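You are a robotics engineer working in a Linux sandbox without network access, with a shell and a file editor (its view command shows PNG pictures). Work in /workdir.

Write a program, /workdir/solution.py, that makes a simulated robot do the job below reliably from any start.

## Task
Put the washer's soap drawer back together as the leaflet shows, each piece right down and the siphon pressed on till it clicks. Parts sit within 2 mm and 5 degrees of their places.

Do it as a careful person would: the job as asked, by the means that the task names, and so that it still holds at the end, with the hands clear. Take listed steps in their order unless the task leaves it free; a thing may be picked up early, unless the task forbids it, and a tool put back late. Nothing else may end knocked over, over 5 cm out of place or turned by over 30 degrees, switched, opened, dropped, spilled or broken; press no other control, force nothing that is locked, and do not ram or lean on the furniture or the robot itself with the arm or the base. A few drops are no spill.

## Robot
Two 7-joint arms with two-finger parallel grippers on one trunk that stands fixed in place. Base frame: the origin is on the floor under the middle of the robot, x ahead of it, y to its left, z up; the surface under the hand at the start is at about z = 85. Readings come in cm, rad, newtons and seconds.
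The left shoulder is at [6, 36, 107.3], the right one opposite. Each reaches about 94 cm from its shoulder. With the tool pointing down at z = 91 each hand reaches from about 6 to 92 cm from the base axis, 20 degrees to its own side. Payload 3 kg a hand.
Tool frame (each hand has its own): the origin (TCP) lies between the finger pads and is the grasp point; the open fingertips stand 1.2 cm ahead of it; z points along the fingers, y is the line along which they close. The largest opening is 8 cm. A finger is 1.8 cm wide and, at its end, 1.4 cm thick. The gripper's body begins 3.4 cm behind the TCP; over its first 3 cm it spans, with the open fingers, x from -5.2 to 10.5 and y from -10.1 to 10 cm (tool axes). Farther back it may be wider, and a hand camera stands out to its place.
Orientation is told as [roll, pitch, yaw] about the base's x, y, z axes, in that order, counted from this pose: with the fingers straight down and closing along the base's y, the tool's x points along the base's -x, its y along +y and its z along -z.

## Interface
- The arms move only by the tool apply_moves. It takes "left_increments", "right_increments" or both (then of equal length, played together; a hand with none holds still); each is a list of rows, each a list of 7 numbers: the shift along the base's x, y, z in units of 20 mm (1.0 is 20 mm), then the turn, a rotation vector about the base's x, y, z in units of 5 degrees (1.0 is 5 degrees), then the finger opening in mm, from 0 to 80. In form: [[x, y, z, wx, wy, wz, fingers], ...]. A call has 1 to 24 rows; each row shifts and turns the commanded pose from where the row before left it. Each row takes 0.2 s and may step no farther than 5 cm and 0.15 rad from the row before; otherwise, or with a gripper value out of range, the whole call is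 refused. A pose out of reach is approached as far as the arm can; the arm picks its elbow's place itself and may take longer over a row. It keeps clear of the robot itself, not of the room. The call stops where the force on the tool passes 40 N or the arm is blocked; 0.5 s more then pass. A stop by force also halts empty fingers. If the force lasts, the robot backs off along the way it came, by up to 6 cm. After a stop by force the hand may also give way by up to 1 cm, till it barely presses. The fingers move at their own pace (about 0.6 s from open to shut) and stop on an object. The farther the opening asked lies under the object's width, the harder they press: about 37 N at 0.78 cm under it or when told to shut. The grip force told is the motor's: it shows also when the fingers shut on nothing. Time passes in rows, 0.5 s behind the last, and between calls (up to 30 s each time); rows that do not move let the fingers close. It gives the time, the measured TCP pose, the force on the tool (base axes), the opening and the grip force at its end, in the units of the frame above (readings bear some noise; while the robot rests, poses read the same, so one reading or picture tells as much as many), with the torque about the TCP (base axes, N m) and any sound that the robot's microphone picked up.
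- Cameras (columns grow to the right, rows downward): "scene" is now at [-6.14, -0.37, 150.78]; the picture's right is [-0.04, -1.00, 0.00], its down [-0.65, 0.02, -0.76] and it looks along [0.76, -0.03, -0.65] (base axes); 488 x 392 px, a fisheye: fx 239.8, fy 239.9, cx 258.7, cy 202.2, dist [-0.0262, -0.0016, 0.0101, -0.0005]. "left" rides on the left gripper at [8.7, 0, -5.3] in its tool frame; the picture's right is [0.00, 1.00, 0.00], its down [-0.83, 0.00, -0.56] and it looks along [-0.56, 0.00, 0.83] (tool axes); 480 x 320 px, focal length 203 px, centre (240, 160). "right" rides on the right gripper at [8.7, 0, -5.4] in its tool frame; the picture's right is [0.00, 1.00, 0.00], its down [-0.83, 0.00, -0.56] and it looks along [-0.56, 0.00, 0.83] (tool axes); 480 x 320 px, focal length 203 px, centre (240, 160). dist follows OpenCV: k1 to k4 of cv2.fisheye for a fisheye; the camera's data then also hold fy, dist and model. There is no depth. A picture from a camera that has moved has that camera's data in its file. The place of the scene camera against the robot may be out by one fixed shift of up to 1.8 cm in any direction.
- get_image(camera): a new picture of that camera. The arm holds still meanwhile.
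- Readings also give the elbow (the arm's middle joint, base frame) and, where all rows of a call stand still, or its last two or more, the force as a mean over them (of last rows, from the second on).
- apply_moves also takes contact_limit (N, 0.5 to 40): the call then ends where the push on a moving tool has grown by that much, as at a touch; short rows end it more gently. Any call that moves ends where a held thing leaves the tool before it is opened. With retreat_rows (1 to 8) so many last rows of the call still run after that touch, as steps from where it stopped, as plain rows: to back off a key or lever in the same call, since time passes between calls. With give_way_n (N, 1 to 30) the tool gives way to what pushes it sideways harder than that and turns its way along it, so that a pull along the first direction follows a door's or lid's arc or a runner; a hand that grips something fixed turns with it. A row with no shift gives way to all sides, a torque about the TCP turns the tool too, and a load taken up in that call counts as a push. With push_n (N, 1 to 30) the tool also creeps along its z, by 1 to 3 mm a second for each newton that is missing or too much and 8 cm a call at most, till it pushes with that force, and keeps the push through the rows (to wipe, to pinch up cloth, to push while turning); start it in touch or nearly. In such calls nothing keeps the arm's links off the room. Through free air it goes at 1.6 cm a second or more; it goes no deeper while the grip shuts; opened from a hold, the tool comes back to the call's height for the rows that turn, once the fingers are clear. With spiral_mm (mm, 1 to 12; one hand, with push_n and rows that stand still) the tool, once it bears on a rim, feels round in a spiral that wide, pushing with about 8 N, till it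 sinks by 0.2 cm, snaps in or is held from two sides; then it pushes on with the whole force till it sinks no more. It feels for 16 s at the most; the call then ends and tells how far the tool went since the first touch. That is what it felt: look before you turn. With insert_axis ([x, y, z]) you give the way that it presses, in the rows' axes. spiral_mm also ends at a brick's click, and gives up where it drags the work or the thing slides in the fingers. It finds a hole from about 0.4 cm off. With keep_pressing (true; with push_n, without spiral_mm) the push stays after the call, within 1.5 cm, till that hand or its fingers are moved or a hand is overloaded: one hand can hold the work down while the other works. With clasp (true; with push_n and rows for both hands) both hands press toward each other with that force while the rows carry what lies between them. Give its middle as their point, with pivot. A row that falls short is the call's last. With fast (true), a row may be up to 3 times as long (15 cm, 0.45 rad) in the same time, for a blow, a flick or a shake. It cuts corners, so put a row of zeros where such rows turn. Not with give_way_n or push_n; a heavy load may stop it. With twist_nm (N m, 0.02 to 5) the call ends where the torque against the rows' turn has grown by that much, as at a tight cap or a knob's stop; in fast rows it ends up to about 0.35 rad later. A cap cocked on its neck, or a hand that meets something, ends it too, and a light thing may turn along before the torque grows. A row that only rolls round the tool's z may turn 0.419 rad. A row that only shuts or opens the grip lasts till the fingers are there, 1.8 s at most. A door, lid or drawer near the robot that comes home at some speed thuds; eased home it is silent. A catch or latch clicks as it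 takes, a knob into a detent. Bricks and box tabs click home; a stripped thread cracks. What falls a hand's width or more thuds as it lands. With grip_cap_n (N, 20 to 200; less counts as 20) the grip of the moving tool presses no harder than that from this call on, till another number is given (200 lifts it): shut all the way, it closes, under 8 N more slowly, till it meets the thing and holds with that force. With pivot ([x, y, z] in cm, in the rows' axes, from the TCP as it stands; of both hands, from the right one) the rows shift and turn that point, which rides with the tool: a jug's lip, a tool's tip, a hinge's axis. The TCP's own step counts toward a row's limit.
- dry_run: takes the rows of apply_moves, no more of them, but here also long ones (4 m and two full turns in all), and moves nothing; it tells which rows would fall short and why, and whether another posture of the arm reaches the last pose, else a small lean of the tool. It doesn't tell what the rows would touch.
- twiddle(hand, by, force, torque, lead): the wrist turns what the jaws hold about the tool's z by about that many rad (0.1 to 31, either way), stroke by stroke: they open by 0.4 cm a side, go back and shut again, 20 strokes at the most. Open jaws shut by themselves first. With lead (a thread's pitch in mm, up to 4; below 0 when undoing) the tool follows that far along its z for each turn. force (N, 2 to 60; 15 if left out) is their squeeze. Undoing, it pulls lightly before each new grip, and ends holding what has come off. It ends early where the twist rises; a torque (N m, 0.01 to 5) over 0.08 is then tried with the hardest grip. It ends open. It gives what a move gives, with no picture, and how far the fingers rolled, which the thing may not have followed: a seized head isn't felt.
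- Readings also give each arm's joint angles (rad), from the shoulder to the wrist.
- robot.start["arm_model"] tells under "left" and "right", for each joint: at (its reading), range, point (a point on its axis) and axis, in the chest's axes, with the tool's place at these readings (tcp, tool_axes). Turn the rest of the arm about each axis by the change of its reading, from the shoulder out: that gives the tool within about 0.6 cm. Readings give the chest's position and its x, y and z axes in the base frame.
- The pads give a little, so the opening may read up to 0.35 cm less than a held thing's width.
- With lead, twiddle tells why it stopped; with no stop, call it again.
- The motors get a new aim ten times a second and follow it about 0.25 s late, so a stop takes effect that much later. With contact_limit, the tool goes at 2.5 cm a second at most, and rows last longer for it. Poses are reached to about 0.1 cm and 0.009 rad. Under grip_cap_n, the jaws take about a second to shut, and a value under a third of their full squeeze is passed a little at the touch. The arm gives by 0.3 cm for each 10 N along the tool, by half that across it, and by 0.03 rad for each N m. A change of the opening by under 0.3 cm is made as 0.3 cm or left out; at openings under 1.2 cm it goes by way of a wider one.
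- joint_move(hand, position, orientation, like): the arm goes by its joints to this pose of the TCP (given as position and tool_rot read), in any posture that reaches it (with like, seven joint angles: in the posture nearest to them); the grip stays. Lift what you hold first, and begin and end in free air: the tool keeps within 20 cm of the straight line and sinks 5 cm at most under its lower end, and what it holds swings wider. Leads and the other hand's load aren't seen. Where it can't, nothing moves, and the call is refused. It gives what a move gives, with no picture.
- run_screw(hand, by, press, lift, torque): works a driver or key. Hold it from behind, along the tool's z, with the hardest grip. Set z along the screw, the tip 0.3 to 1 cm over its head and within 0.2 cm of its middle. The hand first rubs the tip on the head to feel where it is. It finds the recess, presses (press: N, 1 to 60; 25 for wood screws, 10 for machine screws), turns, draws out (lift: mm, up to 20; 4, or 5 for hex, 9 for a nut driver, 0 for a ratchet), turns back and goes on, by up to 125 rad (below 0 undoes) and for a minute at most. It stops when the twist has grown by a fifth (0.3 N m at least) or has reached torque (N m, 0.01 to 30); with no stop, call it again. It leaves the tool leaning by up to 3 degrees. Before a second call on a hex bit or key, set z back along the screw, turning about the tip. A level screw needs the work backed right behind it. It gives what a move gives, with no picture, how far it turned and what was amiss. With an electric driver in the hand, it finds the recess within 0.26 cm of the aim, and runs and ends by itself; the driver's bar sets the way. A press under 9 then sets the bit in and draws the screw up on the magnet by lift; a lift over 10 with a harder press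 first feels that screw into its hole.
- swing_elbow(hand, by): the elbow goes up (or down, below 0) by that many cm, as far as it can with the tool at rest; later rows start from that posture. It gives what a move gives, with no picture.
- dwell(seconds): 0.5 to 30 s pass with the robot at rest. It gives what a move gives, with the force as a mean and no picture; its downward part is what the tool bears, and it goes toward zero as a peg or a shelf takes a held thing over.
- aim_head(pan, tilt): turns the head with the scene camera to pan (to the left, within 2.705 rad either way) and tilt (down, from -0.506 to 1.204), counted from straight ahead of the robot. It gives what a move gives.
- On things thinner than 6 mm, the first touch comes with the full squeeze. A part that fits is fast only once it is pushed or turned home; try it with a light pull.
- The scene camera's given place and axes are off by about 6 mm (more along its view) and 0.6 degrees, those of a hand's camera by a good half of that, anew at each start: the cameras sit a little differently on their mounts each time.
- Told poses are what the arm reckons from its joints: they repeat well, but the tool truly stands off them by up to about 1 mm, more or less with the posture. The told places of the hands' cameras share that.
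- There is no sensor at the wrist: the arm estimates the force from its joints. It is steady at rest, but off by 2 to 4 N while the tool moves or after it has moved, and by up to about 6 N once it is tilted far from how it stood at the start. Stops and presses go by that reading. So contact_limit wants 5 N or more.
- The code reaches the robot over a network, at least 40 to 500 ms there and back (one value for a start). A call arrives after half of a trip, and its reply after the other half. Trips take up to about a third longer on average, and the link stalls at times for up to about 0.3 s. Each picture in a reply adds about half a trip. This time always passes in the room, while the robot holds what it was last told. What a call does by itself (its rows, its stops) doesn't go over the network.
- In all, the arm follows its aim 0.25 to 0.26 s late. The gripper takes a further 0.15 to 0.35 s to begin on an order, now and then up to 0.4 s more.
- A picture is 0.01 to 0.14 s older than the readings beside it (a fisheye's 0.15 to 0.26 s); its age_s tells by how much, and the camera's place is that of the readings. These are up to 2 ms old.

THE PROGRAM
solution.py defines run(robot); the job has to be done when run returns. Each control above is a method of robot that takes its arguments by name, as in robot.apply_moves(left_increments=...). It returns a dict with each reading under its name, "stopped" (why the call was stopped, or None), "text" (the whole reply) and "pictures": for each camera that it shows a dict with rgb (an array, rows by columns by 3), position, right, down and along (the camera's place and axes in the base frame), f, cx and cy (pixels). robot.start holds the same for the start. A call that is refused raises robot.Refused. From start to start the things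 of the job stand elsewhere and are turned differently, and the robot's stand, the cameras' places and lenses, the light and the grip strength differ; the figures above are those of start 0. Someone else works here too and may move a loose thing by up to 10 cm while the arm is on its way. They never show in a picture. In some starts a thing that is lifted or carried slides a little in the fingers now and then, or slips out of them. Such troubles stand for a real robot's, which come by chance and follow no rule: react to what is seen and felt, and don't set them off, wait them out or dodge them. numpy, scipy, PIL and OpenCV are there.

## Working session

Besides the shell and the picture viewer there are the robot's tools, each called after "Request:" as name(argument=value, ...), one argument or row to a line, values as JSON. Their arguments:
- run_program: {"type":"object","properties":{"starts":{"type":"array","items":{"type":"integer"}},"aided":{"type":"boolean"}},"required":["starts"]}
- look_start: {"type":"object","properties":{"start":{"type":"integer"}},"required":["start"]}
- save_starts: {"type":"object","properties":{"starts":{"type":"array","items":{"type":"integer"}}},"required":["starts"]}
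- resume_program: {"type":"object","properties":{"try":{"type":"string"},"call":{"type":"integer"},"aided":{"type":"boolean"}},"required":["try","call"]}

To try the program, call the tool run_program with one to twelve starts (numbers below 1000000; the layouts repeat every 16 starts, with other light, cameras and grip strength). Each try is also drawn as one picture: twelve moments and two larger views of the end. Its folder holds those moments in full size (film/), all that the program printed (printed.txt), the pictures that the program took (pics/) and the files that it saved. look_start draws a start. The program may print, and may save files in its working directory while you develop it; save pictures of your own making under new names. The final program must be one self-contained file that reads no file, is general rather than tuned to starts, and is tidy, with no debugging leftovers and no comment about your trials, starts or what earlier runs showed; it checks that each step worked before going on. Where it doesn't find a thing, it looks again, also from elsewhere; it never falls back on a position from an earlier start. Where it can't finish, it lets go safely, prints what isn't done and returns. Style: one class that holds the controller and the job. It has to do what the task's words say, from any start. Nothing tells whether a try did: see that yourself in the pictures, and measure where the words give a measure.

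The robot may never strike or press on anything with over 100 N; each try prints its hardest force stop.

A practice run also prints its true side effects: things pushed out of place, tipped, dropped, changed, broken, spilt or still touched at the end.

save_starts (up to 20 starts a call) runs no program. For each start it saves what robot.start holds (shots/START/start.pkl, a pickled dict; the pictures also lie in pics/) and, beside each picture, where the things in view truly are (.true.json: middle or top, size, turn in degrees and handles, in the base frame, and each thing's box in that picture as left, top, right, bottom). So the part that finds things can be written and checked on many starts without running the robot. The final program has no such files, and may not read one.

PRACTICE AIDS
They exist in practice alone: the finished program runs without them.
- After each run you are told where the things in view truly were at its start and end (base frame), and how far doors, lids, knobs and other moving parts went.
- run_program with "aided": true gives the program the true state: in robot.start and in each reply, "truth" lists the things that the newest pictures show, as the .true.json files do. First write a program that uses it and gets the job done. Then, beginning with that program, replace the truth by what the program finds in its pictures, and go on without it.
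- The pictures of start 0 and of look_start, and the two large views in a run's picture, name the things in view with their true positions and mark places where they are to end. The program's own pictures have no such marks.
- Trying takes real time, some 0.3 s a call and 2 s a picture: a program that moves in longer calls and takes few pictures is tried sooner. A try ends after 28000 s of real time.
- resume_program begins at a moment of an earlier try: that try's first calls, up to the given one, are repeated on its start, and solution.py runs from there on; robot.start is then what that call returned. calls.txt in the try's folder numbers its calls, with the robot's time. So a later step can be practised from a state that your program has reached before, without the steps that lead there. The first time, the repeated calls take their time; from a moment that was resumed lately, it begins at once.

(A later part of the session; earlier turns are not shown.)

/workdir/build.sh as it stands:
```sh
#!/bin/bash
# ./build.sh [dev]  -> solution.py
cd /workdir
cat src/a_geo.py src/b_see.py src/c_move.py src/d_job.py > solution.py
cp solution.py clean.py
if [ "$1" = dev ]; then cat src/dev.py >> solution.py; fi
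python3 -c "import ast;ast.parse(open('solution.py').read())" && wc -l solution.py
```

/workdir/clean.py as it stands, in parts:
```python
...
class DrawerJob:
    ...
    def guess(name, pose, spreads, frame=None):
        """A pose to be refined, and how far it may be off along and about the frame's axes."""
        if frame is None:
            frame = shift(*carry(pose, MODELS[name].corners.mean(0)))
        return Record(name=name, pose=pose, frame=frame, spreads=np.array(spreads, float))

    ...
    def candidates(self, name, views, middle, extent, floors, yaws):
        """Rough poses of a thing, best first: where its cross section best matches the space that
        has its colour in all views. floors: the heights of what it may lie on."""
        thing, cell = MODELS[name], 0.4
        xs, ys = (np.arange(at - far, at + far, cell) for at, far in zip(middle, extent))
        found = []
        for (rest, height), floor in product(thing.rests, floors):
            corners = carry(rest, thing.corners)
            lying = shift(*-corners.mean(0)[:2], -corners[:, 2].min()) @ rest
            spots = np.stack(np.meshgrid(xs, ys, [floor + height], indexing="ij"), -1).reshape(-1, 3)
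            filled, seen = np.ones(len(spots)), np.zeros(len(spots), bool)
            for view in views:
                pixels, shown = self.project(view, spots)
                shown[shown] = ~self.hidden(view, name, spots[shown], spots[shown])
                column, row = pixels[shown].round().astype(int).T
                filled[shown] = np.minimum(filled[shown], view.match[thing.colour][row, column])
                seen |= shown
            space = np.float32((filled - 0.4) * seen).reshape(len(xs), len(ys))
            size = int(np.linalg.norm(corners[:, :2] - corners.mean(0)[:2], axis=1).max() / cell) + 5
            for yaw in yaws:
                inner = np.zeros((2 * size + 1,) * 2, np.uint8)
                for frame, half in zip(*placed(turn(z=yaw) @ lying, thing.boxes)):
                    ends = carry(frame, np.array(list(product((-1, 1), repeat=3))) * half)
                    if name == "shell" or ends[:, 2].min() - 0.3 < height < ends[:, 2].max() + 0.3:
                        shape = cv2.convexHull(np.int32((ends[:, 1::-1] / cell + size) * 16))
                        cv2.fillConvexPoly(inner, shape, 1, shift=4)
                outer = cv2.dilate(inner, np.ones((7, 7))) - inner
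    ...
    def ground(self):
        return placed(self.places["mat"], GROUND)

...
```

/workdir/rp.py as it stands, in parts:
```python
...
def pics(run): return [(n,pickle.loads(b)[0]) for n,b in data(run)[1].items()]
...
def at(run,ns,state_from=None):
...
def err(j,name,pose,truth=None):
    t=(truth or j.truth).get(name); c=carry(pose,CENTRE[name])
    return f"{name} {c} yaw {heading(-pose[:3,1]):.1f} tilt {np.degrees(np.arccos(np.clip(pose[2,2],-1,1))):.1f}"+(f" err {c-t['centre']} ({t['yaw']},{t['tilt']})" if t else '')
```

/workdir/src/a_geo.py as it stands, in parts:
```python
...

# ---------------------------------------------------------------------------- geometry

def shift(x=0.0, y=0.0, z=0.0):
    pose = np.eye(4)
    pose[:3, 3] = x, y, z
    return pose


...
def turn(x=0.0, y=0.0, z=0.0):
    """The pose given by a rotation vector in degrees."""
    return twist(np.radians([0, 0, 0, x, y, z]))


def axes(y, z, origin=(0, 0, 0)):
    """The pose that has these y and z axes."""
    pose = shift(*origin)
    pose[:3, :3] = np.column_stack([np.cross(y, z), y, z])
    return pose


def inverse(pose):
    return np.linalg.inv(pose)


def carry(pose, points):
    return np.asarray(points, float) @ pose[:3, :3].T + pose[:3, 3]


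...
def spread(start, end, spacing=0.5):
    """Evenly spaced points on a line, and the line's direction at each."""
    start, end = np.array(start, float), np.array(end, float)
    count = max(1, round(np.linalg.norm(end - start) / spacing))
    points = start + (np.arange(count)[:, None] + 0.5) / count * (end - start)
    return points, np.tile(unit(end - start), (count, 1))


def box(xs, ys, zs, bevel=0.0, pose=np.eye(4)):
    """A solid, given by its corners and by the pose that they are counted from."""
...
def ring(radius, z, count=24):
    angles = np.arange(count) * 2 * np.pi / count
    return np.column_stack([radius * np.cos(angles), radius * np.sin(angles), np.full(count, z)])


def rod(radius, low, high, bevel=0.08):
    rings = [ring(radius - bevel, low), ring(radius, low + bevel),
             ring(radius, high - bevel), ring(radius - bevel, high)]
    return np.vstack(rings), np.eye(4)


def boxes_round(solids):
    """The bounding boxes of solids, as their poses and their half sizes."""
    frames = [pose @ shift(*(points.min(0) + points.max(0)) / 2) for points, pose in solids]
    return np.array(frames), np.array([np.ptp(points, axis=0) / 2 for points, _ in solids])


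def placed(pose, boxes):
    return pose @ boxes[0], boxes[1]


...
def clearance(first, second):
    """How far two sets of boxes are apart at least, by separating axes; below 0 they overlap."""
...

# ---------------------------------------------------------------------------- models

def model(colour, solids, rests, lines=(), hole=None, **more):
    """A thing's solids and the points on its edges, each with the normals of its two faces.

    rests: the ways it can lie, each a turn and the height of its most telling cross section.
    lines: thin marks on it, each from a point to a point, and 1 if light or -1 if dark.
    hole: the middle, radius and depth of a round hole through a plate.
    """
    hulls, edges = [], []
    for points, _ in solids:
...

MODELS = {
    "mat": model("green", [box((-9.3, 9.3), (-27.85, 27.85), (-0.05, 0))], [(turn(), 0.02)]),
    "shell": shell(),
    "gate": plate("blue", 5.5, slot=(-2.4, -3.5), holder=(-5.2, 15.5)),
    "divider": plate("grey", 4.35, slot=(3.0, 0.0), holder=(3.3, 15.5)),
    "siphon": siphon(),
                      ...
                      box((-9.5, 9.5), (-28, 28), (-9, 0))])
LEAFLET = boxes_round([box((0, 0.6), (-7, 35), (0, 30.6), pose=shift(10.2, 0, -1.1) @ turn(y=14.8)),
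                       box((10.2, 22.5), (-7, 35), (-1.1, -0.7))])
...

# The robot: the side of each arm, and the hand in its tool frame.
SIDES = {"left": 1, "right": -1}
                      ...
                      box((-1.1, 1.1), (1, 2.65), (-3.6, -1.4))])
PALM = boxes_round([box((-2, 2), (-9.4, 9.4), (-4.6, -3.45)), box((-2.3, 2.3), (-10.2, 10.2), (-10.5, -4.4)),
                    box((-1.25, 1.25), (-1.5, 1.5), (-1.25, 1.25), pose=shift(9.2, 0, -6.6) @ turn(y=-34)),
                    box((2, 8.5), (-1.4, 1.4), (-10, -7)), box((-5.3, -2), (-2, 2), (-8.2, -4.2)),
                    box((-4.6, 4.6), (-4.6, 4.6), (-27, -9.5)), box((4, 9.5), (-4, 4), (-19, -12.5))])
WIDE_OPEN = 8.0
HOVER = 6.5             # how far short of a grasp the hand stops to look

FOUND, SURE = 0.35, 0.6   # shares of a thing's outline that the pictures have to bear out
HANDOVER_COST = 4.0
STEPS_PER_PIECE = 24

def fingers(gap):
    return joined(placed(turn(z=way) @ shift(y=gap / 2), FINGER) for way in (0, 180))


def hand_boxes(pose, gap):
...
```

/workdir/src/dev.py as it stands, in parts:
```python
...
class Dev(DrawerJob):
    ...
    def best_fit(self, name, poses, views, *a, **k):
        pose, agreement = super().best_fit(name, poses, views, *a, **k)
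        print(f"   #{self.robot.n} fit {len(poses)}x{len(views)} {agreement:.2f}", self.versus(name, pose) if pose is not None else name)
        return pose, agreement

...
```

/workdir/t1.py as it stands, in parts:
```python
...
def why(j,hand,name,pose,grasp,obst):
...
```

```bash
cd /workdir
python3 - <<'EOF'
p='/workdir/src/a_geo.py'; s=open(p).read()
a=s.index('def model(colour'); b=s.index('MODELS = {')
new='''def model(colour, solids, rests, lines=(), hole=None, bulk=None, grasps=(), **more):
    """A thing's solids and the points on its edges, each with the normals of its two faces.

    rests: the ways it can lie, each a turn and the height of its most telling cross section.
    lines: thin marks on it, each from a point to a point, and 1 if light or -1 if dark.
    hole: the middle, radius and depth of a round hole through a plate.
    bulk: the solids that stand for it when room is reckoned, if not its own.
    """
    hulls, edges = [], []
    for points, _ in solids:
        hull = ConvexHull(points)
        hulls.append(np.unique(hull.equations.round(6), axis=0))
        for face, neighbours in enumerate(hull.neighbors):
            for other in neighbours[neighbours > face]:
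                normals = hull.equations[[face, other], :3]
                if normals[0] @ normals[1] < 0.9999:
                    ends = points[np.intersect1d(hull.simplices[face], hull.simplices[other])]
                    if np.linalg.norm(ends[0] - ends[1]) > 0.19:
                        edges += [(*spot, normals, False) for spot in zip(*spread(*ends))]
    if hole:
        middle, radius, depth = hole
        for way, up in product(ring(1.0, 0.0), (-1, 1)):
            edges.append((middle + radius * way + up * depth / 2 * Z, np.cross(Z, way),
                          np.array([-way, up * Z]), True))
    points, along, normals, inner = map(np.array, zip(*edges))
    marks = [(*spot, sign) for start, end, sign in lines for spot in zip(*spread(start, end, 0.4))]
    boxes, corners = boxes_round(bulk or solids), np.vstack([corners for corners, _ in solids])
    return Record(colour=colour, hulls=hulls, boxes=boxes, rests=rests, corners=corners,
                  middle=(corners.min(0) + corners.max(0)) / 2,
                  points=points, along=along, normals=normals, inner=inner,
                  marks=[np.array(column) for column in zip(*marks)],
                  grasps=[grasp for grasp in grasps if clearance(placed(grasp.pose, PALM), boxes) > 0.4], **more)


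def pinches(tip, closing, approach, width, leans, cost=0.0, final=False, on_ground=False):
    """Grasps whose fingertips reach to tip, leaning about the closing line, both ways round.

    final: the piece can be fitted when held so. on_ground: the fingertips may touch the table."""
    grasps = []
    for lean, way in product(leans, (1, -1)):
        base = axes(way * np.array(closing), approach, tip)
        sin, cos = np.sin(np.radians(lean)), np.cos(np.radians(lean))
        pose = base @ shift(-0.35 * sin, 0, -1.2 * cos - 0.9 * abs(sin)) @ turn(y=lean)
        grasps.append(Record(pose=pose, width=width, final=final, on_ground=on_ground, cost=cost))
    return grasps


LEANS = (0, -10, 10, -20, 20, -30, 30)
WIDE_LEANS = (0, -15, 15, -30, 30, -42, 42)
FEW_LEANS = (0, -25, 25)


def plate(colour, width, slot, holder):
    grasps = pinches((0, 0, 4.9), Y, -Z, 0.3, LEANS, final=True)
    for side in (1, -1):
        grasps += pinches((0, 0.1 * side, 1.3), X, side * Y, width, (0,), on_ground=True)
        grasps += pinches((0, 0.1 * side, 3.3), Z, side * Y, 6.6, (0,), cost=2, on_ground=True)
        grasps += pinches((side * (width / 2 - 1.4), 0, 1.5), Y, -side * X, 0.3, WIDE_LEANS, cost=1)
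    grasps += pinches((0, 0, 1.5), Y, Z, 0.3, WIDE_LEANS, cost=1)
    return model(colour, [box((-width / 2, width / 2), (-0.15, 0.15), (0, 4.45)),
                          box((-1.08, 1.08), (-0.15, 0.15), (4.45, 6.6))],
                 rests=[(turn(x=90), 0.25)], grasps=grasps, seat=shift(*slot, 0.4), entry=4.6,
                 spins=(0, 180), holder=shift(*holder, 0))


def siphon():
    """When it lies, its x axis is taken to point down."""
    grasps = pinches((0, 0, 5.1), Y, -Z, 1.4, WIDE_LEANS[:5], final=True)
    for z, width, cost in ((1.1, 1.8, 0), (2.4, 1.8, 1), (5.5, 1.4, 1)):
        grasps += pinches((0.65, 0, z), Y, X, width, WIDE_LEANS, cost)
        for roll in (turn(z=-8), turn(z=8)):
            grasps += pinches(carry(roll, (0.38, 0, z)), roll[:3, 1], roll[:3, 0], width, WIDE_LEANS[:5], cost + 2)
    grasps += pinches((0.65, 0, 3.4), Z, X, 6.8, WIDE_LEANS, cost=1)
    parts = (0.88, 0, 3.4), (0.68, 3.3, 6.8)
    bulk = [box((-0.95 * radius, 0.95 * radius), (-0.4 * radius, 0.4 * radius), (low, high), pose=turn(z=spin))
            for (radius, low, high), spin in product(parts, (0, 60, 120))]
    return model("blue", [rod(*part) for part in parts], [(turn(y=90), 0.9), (turn(), 3.0)], bulk=bulk,
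                 grasps=grasps, seat=shift(3.0, -7.2, 0.6), entry=3.0, spins=range(0, 360, 15))


def cover():
    grasps = pinches((0, 2.2, 1.1), X, -Z, 0.8, LEANS, final=True)
    for x in (0, -0.35, 0.35):
        grasps += pinches((x, 2.25, 1.35), Y, -Z, 3.3, LEANS, cost=1.5 + abs(x), final=True)
    for y in (-3.2, 3.2):
        grasps += pinches((0, y, 0.15), X, -Z, 5.1, LEANS, cost=2)
        for roll in (turn(y=-22), turn(y=22)):
            grasps += pinches(carry(shift(0, y, 0.45) @ roll, 0.85 * Z), roll[:3, 0], roll[:3, 2], 4.8,
                              WIDE_LEANS[:5], cost=2, on_ground=True)
    solids = [box((-2.55, 2.55), (-4.75, 4.75), (0.62, 0.84)), box((-1.9, 1.9), (-3.9, 4.3), (0, 0.62)),
              box((-2.23, 2.23), (-3.8, 4.5), (0.2, 0.62)), box((-1.68, 1.68), (-4.55, 4.75), (0.2, 0.62)),
              box((-0.4, 0.4), (0.6, 3.9), (0.8, 2.47), bevel=0.08)]
    rests = [(turn(), 0.8), (turn(y=180 - 37), 1.5), (turn(y=180 + 37), 1.5), (turn(x=197), 1.5)]
    return model("blue", solids, rests, hole=(np.array([0, -1.96, 0.73]), 0.83, 0.22),
                 grasps=grasps, seat=shift(3.0, -5.22, 4.38), entry=2.4, spins=(0,))


def front():
    grasps = []
    for x in (0, -1.2, 1.2, -2.5, 2.5, -4.5, 4.5):
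        grasps += pinches((x, 0, 5.3), Y, -Z, 1.6, LEANS, cost=abs(x) / 3, final=True)
    for x in (-4.5, -2.0, 2.0, 4.5):
        grasps += pinches((x, 0.6, 3.5), Z, Y, 7.0, FEW_LEANS, cost=abs(x) / 4)
        grasps += pinches((x, -0.9, 3.5), Z, -Y, 7.0, FEW_LEANS, cost=abs(x) / 4)
        grasps += pinches((x, 0, 1.7), Y, Z, 1.6, FEW_LEANS, cost=2)
    solids = [box((-6.8, 6.8), (-0.8, 0.8), (0, 7), bevel=0.22),
              box((-6.6, -5.6), (-1.5, -0.7), (0, 5)), box((5.6, 6.6), (-1.5, -0.7), (0, 5)),
              box((-6.6, 6.6), (-1.5, -0.7), (4.85, 5.2))]
    return model("white", solids, [(turn(), 6.5), (turn(x=90), 2.0), (turn(x=-90), 1.4)],
                 grasps=grasps, seat=shift(0, 10.85, 0.15), entry=4.85, spins=(0,))


def shell():
    solids = [box((x - 0.1, x + 0.1), (-9.8, 9.8), (0.13, 5)) for x in (-5.37, 0.6, 5.37)]
    solids += [box((-5.4, 5.4), (-9.98, -9.8), (0.13, 5)), box((-6.09, 6.09), (9.8, 9.98), (0.15, 4.93)),
               box((-5.3, 5.3), (-9.8, 9.8), (0.15, 0.38)), box((2.6, 3.4), (-7.6, -6.8), (0.3, 3.5))]
    lines = [((x - 0.65, y, 0.4), (x + 0.65, y, 0.4), -1) for x, y in ((3.0, 4.98), (-2.4, 4.34), (-2.4, 3.65))]
    lines.append(((0.56, -9, 4.97), (0.56, 9, 4.97), 1))
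    return model("white", solids, [(turn(), 4.9)], lines)


'''
s=s[:a]+new+s[b:]
# the robot's hand goes before the models
a=s.index('# The robot: the side of each arm'); hand=s[a:]; s=s[:a]
hand,consts=hand[:hand.index('HOVER =')]+hand[hand.index('\n\n\ndef fingers'):],hand[hand.index('HOVER ='):hand.index('\n\n\ndef fingers')]
hand=hand.replace('WIDE_OPEN = 8.0\n\n\n\n','WIDE_OPEN = 8.0\n\n\n').replace('(-10.2, 10.2)','(-10.1, 10.1)')
s=s.replace('# ---------------------------------------------------------------------------- models\n','# ---------------------------------------------------------------------------- models\n\n'+hand.rstrip()+'\n\n')
s=s+consts+'\n\n\n'
s=s.replace('# ---------------------------------------------------------------------------- geometry\n','# ---------------------------------------------------------------------------- geometry\n\nX, Y, Z = np.eye(3)\n\n')
s=s.replace("pose=shift(10.2, 0, -1.1) @ turn(y=14.8)","pose=shift(10.3, 0, -1.1) @ turn(y=14.8)")
s=s.replace("box((-9.3, 9.3), (-27.85, 27.85), (-0.05, 0))","box((-9.3, 9.3), (-27.8, 27.8), (-0.05, 0))")
open(p,'w').write(s)
for f in ('b_see','c_move','d_job'):
    p=f'/workdir/src/{f}.py'; s=open(p).read()
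    s=s.replace('MODELS[name].corners.mean(0)','MODELS[name].middle')
    s=s.replace("shift(*-corners.mean(0)[:2], -corners[:, 2].min()) @ rest","shift(*-carry(rest, thing.middle)[:2], -corners[:, 2].min()) @ rest")
    s=s.replace("np.linalg.norm(corners[:, :2] - corners.mean(0)[:2], axis=1).max()","np.linalg.norm(carry(lying, thing.corners)[:, :2], axis=1).max()")
    open(p,'w').write(s)
EOF
./build.sh dev; cat > t3.py <<'EOF'
from rp import *
import time
for run in [(11,2),(11,1),(11,3)]:
    ns=[p[0] for p in pics(run)]
    j,v=at(run,ns[1:13],state_from=ns[13])
    for k in('cover','siphon'): j.places.pop(k)
    top=j.places['mat'][2,3]; t=time.time()
    r=j.candidates('cover',v,j.places['mat'][:2,3],(26,44),[top,top-1.1],range(0,360,15)); print(run,len(r),time.time()-t)
    for p in r[:8]:
        c=shift(*carry(p,MODELS['cover'].middle))
        for q in (p,c@turn(z=180)@inverse(c)@p):
            f,a=j.best_fit('cover',[q],v,(.7,.7,.4,.1,.1,.15))
            print('   %.2f'%a,'sunk %.2f'%-clearance(placed(f,MODELS['cover'].boxes),j.ground()),err(j,'cover',f,v[-1].truth) if f is not None else '')
    break
EOF
python3 t3.py
```

```text
1404 solution.py
(11, 2) 237 2.717209815979004
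   0.51 sunk 1.05 cover [ 64.   -22.77  85.89] yaw -51.3 tilt 166.8 err [-0.1   0.13 -1.31] (-51.0,13)
   0.20 sunk 1.49 cover [ 63.74 -22.22  85.6 ] yaw 128.5 tilt 144.3 err [-0.36  0.68 -1.6 ] (-51.0,13)
   0.21 sunk 0.18 cover [ 63.41 -22.21  86.35] yaw 128.8 tilt 159.5 err [-0.69  0.69 -0.85] (-51.0,13)
   0.28 sunk 0.69 cover [ 63.7  -22.68  86.32] yaw -51.2 tilt 151.5 err [-0.4   0.22 -0.88] (-51.0,13)
   0.31 sunk 1.34 cover [ 63.92 -22.86  85.71] yaw -51.5 tilt 166.1 err [-0.18  0.04 -1.49] (-51.0,13)
   0.30 sunk 0.84 cover [ 63.71 -22.73  85.88] yaw 128.0 tilt 158.2 err [-0.39  0.17 -1.32] (-51.0,13)
   0.41 sunk 0.83 cover [ 63.85 -22.64  85.84] yaw 128.5 tilt 166.0 err [-0.25  0.26 -1.36] (-51.0,13)
   0.22 sunk 1.33 cover [ 63.92 -22.48  85.75] yaw -51.6 tilt 145.1 err [-0.18  0.42 -1.45] (-51.0,13)
   0.34 sunk 0.43 cover [ 63.65 -22.26  86.29] yaw 128.3 tilt 167.5 err [-0.45  0.64 -0.91] (-51.0,13)
   0.28 sunk 0.73 cover [ 63.81 -22.46  86.36] yaw -51.3 tilt 172.8 err [-0.29  0.44 -0.84] (-51.0,13)
   0.42 sunk 0.99 cover [ 64.06 -22.82  86.02] yaw -51.0 tilt 172.4 err [-0.04  0.08 -1.18] (-51.0,13)
   0.43 sunk 0.85 cover [ 63.95 -22.7   85.99] yaw 127.8 tilt 164.8 err [-0.15  0.2  -1.21] (-51.0,13)
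   0.17 sunk 0.43 cover [ 64.24 -22.35  85.83] yaw 149.4 tilt 152.1 err [ 0.14  0.55 -1.37] (-51.0,13)
   0.16 sunk 1.46 cover [ 64.11 -22.59  85.67] yaw -43.8 tilt 152.3 err [ 0.01  0.31 -1.53] (-51.0,13)
   0.22 sunk 1.46 cover [ 64.27 -22.71  85.58] yaw -38.3 tilt 156.3 err [ 0.17  0.19 -1.62] (-51.0,13)
   0.12 sunk 0.82 cover [ 64.18 -22.26  85.95] yaw 143.6 tilt 151.0 err [ 0.08  0.64 -1.25] (-51.0,13)
```

```bash
cd /workdir && cat build.sh && cat src/a_geo.py
```

```text
#!/bin/bash
# ./build.sh [dev]  -> solution.py
cd /workdir
cat src/a_geo.py src/b_see.py src/c_move.py src/d_job.py > solution.py
cp solution.py clean.py
if [ "$1" = dev ]; then cat src/dev.py >> solution.py; fi
python3 -c "import ast;ast.parse(open('solution.py').read())" && wc -l solution.py
"""Puts a washer's soap drawer back together with two arms and their cameras.

Lengths are in cm and poses are 4 x 4 matrices. Every piece has a model made of convex solids,
with its origin at the middle of its foot and its axes as they lie in the finished drawer. The
models are fitted to the edges in the pictures, and they also keep the hands clear of things.
"""
from itertools import islice, product
from types import SimpleNamespace as Record

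import cv2
import numpy as np
from scipy.ndimage import gaussian_filter1d
from scipy.spatial import ConvexHull
from scipy.spatial.transform import Rotation


# ---------------------------------------------------------------------------- geometry

X, Y, Z = np.eye(3)


def shift(x=0.0, y=0.0, z=0.0):
    pose = np.eye(4)
    pose[:3, 3] = x, y, z
    return pose


def twist(six):
    """The pose given by a shift and a rotation vector in rad."""
    pose = shift(*six[:3])
    pose[:3, :3] = cv2.Rodrigues(np.array(six[3:], float))[0]
    return pose


def turn(x=0.0, y=0.0, z=0.0):
    """The pose given by a rotation vector in degrees."""
    return twist(np.radians([0, 0, 0, x, y, z]))


def axes(y, z, origin=(0, 0, 0)):
    """The pose that has these y and z axes."""
    pose = shift(*origin)
    pose[:3, :3] = np.column_stack([np.cross(y, z), y, z])
    return pose


def inverse(pose):
    return np.linalg.inv(pose)


def carry(pose, points):
    return np.asarray(points, float) @ pose[:3, :3].T + pose[:3, 3]


def unit(vectors):
    return vectors / np.maximum(np.linalg.norm(vectors, axis=-1, keepdims=True), 1e-9)


def rotation_vector(pose):
    return Rotation.from_matrix(pose[:3, :3]).as_rotvec()


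def heading(vector):
    return np.degrees(np.arctan2(vector[1], vector[0]))


def wrapped(degrees):
    return (degrees + 180) % 360 - 180


def ramp(value, low, high):
    return np.clip((value - low) / (high - low), 0, 1)


def spread(start, end, spacing=0.5):
    """Evenly spaced points on a line, and the line's direction at each."""
    start, end = np.array(start, float), np.array(end, float)
    count = max(1, round(np.linalg.norm(end - start) / spacing))
    points = start + (np.arange(count)[:, None] + 0.5) / count * (end - start)
    return points, np.tile(unit(end - start), (count, 1))


def box(xs, ys, zs, bevel=0.0, pose=np.eye(4)):
    """A solid, given by its corners and by the pose that they are counted from."""
    corners = np.array(list(product(xs, ys, zs)), float)
    if bevel:
        inward = bevel * np.sign(corners.mean(0) - corners)
        corners = np.vstack([corners + inward * (1 - np.eye(3)[k]) for k in range(3)])
    return corners, pose


def ring(radius, z, count=24):
    angles = np.arange(count) * 2 * np.pi / count
    return np.column_stack([radius * np.cos(angles), radius * np.sin(angles), np.full(count, z)])


def rod(radius, low, high, bevel=0.08):
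    rings = [ring(radius - bevel, low), ring(radius, low + bevel),
             ring(radius, high - bevel), ring(radius - bevel, high)]
    return np.vstack(rings), np.eye(4)


def boxes_round(solids):
    """The bounding boxes of solids, as their poses and their half sizes."""
    frames = [pose @ shift(*(points.min(0) + points.max(0)) / 2) for points, pose in solids]
    return np.array(frames), np.array([np.ptp(points, axis=0) / 2 for points, _ in solids])


def placed(pose, boxes):
    return pose @ boxes[0], boxes[1]


def joined(groups):
    groups = [(np.zeros((0, 4, 4)), np.zeros((0, 3)))] + list(groups)
    return tuple(np.concatenate(column) for column in zip(*groups))


def clearance(first, second):
    """How far two sets of boxes are apart at least, by separating axes; below 0 they overlap."""
    (frames_a, half_a), (frames_b, half_b) = first, second
    if not len(half_a) or not len(half_b):
        return np.inf
    relative = np.linalg.inv(frames_a)[:, None] @ frames_b[None]
    rot, offset = relative[..., :3, :3], relative[..., :3, 3]
    by_a = abs(offset) - half_a[:, None] - np.einsum("nmij,mj->nmi", abs(rot), half_b)
    by_b = (abs(np.einsum("nmij,nmi->nmj", rot, offset)) - half_b[None]
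            - np.einsum("nmij,ni->nmj", abs(rot), half_a))
    apart = np.maximum(by_a.max(2), by_b.max(2))
    a, b = np.nonzero(apart < 2.0)
    if len(a):
        rot, offset = rot[a, b], offset[a, b]
        lines = np.cross(np.eye(3)[None, :, None], rot.transpose(0, 2, 1)[:, None])
        lines = lines.reshape(-1, 9, 3)
        length = np.linalg.norm(lines, axis=2)
        by_edges = (abs(lines @ offset[..., None]) - abs(lines) @ half_a[a, :, None]
                    - abs(lines @ rot) @ half_b[b, :, None])[..., 0] / np.maximum(length, 1e-6)
        apart[a, b] = np.maximum(apart[a, b], np.where(length > 0.01, by_edges, -np.inf).max(1))
    return apart.min()


def in_the_way(boxes, eye, points, beyond=False):
    """Which rays from the eye meet a box before their point, or also beyond it."""
    rays = (points - eye).astype(np.float32)
    end = np.inf if beyond else 1 - 0.25 / np.linalg.norm(rays, axis=1)
    met = np.zeros(len(points), bool)
    for frame, half in zip(*boxes):
        rot = frame[:3, :3].astype(np.float32)
        start = (eye - frame[:3, 3]) @ rot
        pace = 1 / (rot.T @ rays.T + 1e-12)
        middle, span = -start[:, None] * pace, half[:, None] * abs(pace)
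        enter, leave = (middle - span).max(0), (middle + span).min(0)
        met |= (enter < leave) & (enter < end) & (leave > 0)
    return met


def pierces(hulls, eye, points):
    """Which endless rays from the eye through the points meet one of these convex solids."""
    met = np.zeros(len(points), bool)
    for planes in hulls:
        pace = (points - eye) @ planes[:, :3].T
        at = -(planes[:, :3] @ eye + planes[:, 3]) / np.where(pace == 0, 1e-12, pace)
        enter = np.where(pace < 0, at, 0).max(1)
        met |= enter < np.where(pace >= 0, at, np.inf).min(1)
    return met


# ---------------------------------------------------------------------------- models

# The robot: the side of each arm, and the hand in its tool frame.
SIDES = {"left": 1, "right": -1}
OTHER = {"left": "right", "right": "left"}
DOWN = turn(y=180)
FINGER = boxes_round([box((-0.9, 0.9), (0, 1.45), (-0.5, 1.2)), box((-1, 1), (0.8, 2.05), (-1.4, -0.5)),
                      box((-1.1, 1.1), (1, 2.65), (-3.6, -1.4))])
PALM = boxes_round([box((-2, 2), (-9.4, 9.4), (-4.6, -3.45)), box((-2.3, 2.3), (-10.1, 10.1), (-10.5, -4.4)),
                    box((-1.25, 1.25), (-1.5, 1.5), (-1.25, 1.25), pose=shift(9.2, 0, -6.6) @ turn(y=-34)),
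                    box((2, 8.5), (-1.4, 1.4), (-10, -7)), box((-5.3, -2), (-2, 2), (-8.2, -4.2)),
                    box((-4.6, 4.6), (-4.6, 4.6), (-27, -9.5)), box((4, 9.5), (-4, 4), (-19, -12.5))])
WIDE_OPEN = 8.0


def fingers(gap):
    return joined(placed(turn(z=way) @ shift(y=gap / 2), FINGER) for way in (0, 180))


def hand_boxes(pose, gap):
    return placed(pose, joined([fingers(gap), PALM]))


def model(colour, solids, rests, lines=(), hole=None, bulk=None, grasps=(), **more):
    """A thing's solids and the points on its edges, each with the normals of its two faces.

    rests: the ways it can lie, each a turn and the height of its most telling cross section.
    lines: thin marks on it, each from a point to a point, and 1 if light or -1 if dark.
    hole: the middle, radius and depth of a round hole through a plate.
    bulk: the solids that stand for it when room is reckoned, if not its own.
    """
    hulls, edges = [], []
    for points, _ in solids:
        hull = ConvexHull(points)
        hulls.append(np.unique(hull.equations.round(6), axis=0))
        for face, neighbours in enumerate(hull.neighbors):
            for other in neighbours[neighbours > face]:
                normals = hull.equations[[face, other], :3]
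                if normals[0] @ normals[1] < 0.9999:
                    ends = points[np.intersect1d(hull.simplices[face], hull.simplices[other])]
                    if np.linalg.norm(ends[0] - ends[1]) > 0.19:
                        edges += [(*spot, normals, False) for spot in zip(*spread(*ends))]
    if hole:
        middle, radius, depth = hole
        for way, up in product(ring(1.0, 0.0), (-1, 1)):
            edges.append((middle + radius * way + up * depth / 2 * Z, np.cross(Z, way),
                          np.array([-way, up * Z]), True))
    points, along, normals, inner = map(np.array, zip(*edges))
    marks = [(*spot, sign) for start, end, sign in lines for spot in zip(*spread(start, end, 0.4))]
    boxes, corners = boxes_round(bulk or solids), np.vstack([corners for corners, _ in solids])
    return Record(colour=colour, hulls=hulls, boxes=boxes, rests=rests, corners=corners,
                  middle=(corners.min(0) + corners.max(0)) / 2,
                  points=points, along=along, normals=normals, inner=inner,
                  marks=[np.array(column) for column in zip(*marks)],
                  grasps=[grasp for grasp in grasps if clearance(placed(grasp.pose, PALM), boxes) > 0.4], **more)


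def pinches(tip, closing, approach, width, leans, cost=0.0, final=False, on_ground=False):
    """Grasps whose fingertips reach to tip, leaning about the closing line, both ways round.

    final: the piece can be fitted when held so. on_ground: the fingertips may touch the table."""
    grasps = []
    for lean, way in product(leans, (1, -1)):
        base = axes(way * np.array(closing), approach, tip)
        sin, cos = np.sin(np.radians(lean)), np.cos(np.radians(lean))
        pose = base @ shift(-0.35 * sin, 0, -1.2 * cos - 0.9 * abs(sin)) @ turn(y=lean)
        grasps.append(Record(pose=pose, width=width, final=final, on_ground=on_ground, cost=cost))
    return grasps


LEANS = (0, -10, 10, -20, 20, -30, 30)
WIDE_LEANS = (0, -15, 15, -30, 30, -42, 42)
FEW_LEANS = (0, -25, 25)


def plate(colour, width, slot, holder):
    grasps = pinches((0, 0, 4.9), Y, -Z, 0.3, LEANS, final=True)
    for side in (1, -1):
        grasps += pinches((0, 0.1 * side, 1.3), X, side * Y, width, (0,), on_ground=True)
        grasps += pinches((0, 0.1 * side, 3.3), Z, side * Y, 6.6, (0,), cost=2, on_ground=True)
        grasps += pinches((side * (width / 2 - 1.4), 0, 1.5), Y, -side * X, 0.3, WIDE_LEANS, cost=1)
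    grasps += pinches((0, 0, 1.5), Y, Z, 0.3, WIDE_LEANS, cost=1)
    return model(colour, [box((-width / 2, width / 2), (-0.15, 0.15), (0, 4.45)),
                          box((-1.08, 1.08), (-0.15, 0.15), (4.45, 6.6))],
                 rests=[(turn(x=90), 0.25)], grasps=grasps, seat=shift(*slot, 0.4), entry=4.6,
                 spins=(0, 180), holder=shift(*holder, 0))


def siphon():
    """When it lies, its x axis is taken to point down."""
    grasps = pinches((0, 0, 5.1), Y, -Z, 1.4, WIDE_LEANS[:5], final=True)
    for z, width, cost in ((1.1, 1.8, 0), (2.4, 1.8, 1), (5.5, 1.4, 1)):
        grasps += pinches((0.65, 0, z), Y, X, width, WIDE_LEANS, cost)
        for roll in (turn(z=-8), turn(z=8)):
            grasps += pinches(carry(roll, (0.38, 0, z)), roll[:3, 1], roll[:3, 0], width, WIDE_LEANS[:5], cost + 2)
    grasps += pinches((0.65, 0, 3.4), Z, X, 6.8, WIDE_LEANS, cost=1)
    parts = (0.88, 0, 3.4), (0.68, 3.3, 6.8)
    bulk = [box((-0.95 * radius, 0.95 * radius), (-0.4 * radius, 0.4 * radius), (low, high), pose=turn(z=spin))
            for (radius, low, high), spin in product(parts, (0, 60, 120))]
    return model("blue", [rod(*part) for part in parts], [(turn(y=90), 0.9), (turn(), 3.0)], bulk=bulk,
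                 grasps=grasps, seat=shift(3.0, -7.2, 0.6), entry=3.0, spins=range(0, 360, 15))


def cover():
    grasps = pinches((0, 2.2, 1.1), X, -Z, 0.8, LEANS, final=True)
    for x in (0, -0.35, 0.35):
        grasps += pinches((x, 2.25, 1.35), Y, -Z, 3.3, LEANS, cost=1.5 + abs(x), final=True)
    for y in (-3.2, 3.2):
        grasps += pinches((0, y, 0.15), X, -Z, 5.1, LEANS, cost=2)
        for roll in (turn(y=-22), turn(y=22)):
            grasps += pinches(carry(shift(0, y, 0.45) @ roll, 0.85 * Z), roll[:3, 0], roll[:3, 2], 4.8,
                              WIDE_LEANS[:5], cost=2, on_ground=True)
    solids = [box((-2.55, 2.55), (-4.75, 4.75), (0.62, 0.84)), box((-1.9, 1.9), (-3.9, 4.3), (0, 0.62)),
              box((-2.23, 2.23), (-3.8, 4.5), (0.2, 0.62)), box((-1.68, 1.68), (-4.55, 4.75), (0.2, 0.62)),
              box((-0.4, 0.4), (0.6, 3.9), (0.8, 2.47), bevel=0.08)]
    rests = [(turn(), 0.8), (turn(y=180 - 37), 1.5), (turn(y=180 + 37), 1.5), (turn(x=197), 1.5)]
    return model("blue", solids, rests, hole=(np.array([0, -1.96, 0.73]), 0.83, 0.22),
                 grasps=grasps, seat=shift(3.0, -5.22, 4.38), entry=2.4, spins=(0,))


def front():
    grasps = []
    for x in (0, -1.2, 1.2, -2.5, 2.5, -4.5, 4.5):
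        grasps += pinches((x, 0, 5.3), Y, -Z, 1.6, LEANS, cost=abs(x) / 3, final=True)
    for x in (-4.5, -2.0, 2.0, 4.5):
        grasps += pinches((x, 0.6, 3.5), Z, Y, 7.0, FEW_LEANS, cost=abs(x) / 4)
        grasps += pinches((x, -0.9, 3.5), Z, -Y, 7.0, FEW_LEANS, cost=abs(x) / 4)
        grasps += pinches((x, 0, 1.7), Y, Z, 1.6, FEW_LEANS, cost=2)
    solids = [box((-6.8, 6.8), (-0.8, 0.8), (0, 7), bevel=0.22),
              box((-6.6, -5.6), (-1.5, -0.7), (0, 5)), box((5.6, 6.6), (-1.5, -0.7), (0, 5)),
              box((-6.6, 6.6), (-1.5, -0.7), (4.85, 5.2))]
    return model("white", solids, [(turn(), 6.5), (turn(x=90), 2.0), (turn(x=-90), 1.4)],
                 grasps=grasps, seat=shift(0, 10.85, 0.15), entry=4.85, spins=(0,))


def shell():
    solids = [box((x - 0.1, x + 0.1), (-9.8, 9.8), (0.13, 5)) for x in (-5.37, 0.6, 5.37)]
    solids += [box((-5.4, 5.4), (-9.98, -9.8), (0.13, 5)), box((-6.09, 6.09), (9.8, 9.98), (0.15, 4.93)),
               box((-5.3, 5.3), (-9.8, 9.8), (0.15, 0.38)), box((2.6, 3.4), (-7.6, -6.8), (0.3, 3.5))]
    lines = [((x - 0.65, y, 0.4), (x + 0.65, y, 0.4), -1) for x, y in ((3.0, 4.98), (-2.4, 4.34), (-2.4, 3.65))]
    lines.append(((0.56, -9, 4.97), (0.56, 9, 4.97), 1))
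    return model("white", solids, [(turn(), 4.9)], lines)


MODELS = {
    "mat": model("green", [box((-9.3, 9.3), (-27.8, 27.8), (-0.05, 0))], [(turn(), 0.02)]),
    "shell": shell(),
    "gate": plate("blue", 5.5, slot=(-2.4, -3.5), holder=(-5.2, 15.5)),
    "divider": plate("grey", 4.35, slot=(3.0, 0.0), holder=(3.3, 15.5)),
    "siphon": siphon(),
    "cover": cover(),
    "front": front(),
}
ORDER = ("gate", "divider", "siphon", "cover", "front")

# The workplace, counted from the middle of the kit board's mat.
TABLE_HEIGHT = 85.0
BOARD_HEIGHT = 1.1
PASSING_HEIGHT = 8.5
GROUND = boxes_round([box((-60, 60), (-90, 90), (-9, -BOARD_HEIGHT)),
                      box((-9.5, 9.5), (-28, 28), (-9, 0))])
LEAFLET = boxes_round([box((0, 0.6), (-7, 35), (0, 30.6), pose=shift(10.3, 0, -1.1) @ turn(y=14.8)),
                       box((10.2, 22.5), (-7, 35), (-1.1, -0.7))])
HOLDERS = boxes_round([box((x - 1.7, x + 1.7), (15.5 + y - 0.35, 15.5 + y + 0.35), (0, 1.4))
                       for x, y in product((-5.2, 3.3), (-0.55, 0.55))])
KEEP_OUT = boxes_round([box((19.4, 60), (-90, 90), (-2, 6)),     # machines along the wall
                        box((21.4, 60), (-90, 90), (-2, 60)),
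                        box((12, 22), (-18.5, -13.5), (30, 40)),  # the press's lever
                        box((16, 60), (-90, -45), (-2, 23)),      # till
                        box((-9, 4), (-90, -45), (-2, 2)),        # button tray
                        box((-8, -1), (30.7, 43.5), (-2, 3.2)),   # brush
                        box((-10, 60), (48, 90), (-2, 4)),        # soap and scale
                        box((16, 60), (37, 90), (-2, 20))])       # printer

HOVER = 6.5             # how far short of a grasp the hand stops to look

FOUND, SURE = 0.35, 0.6   # shares of a thing's outline that the pictures have to bear out
HANDOVER_COST = 4.0
STEPS_PER_PIECE = 24
```

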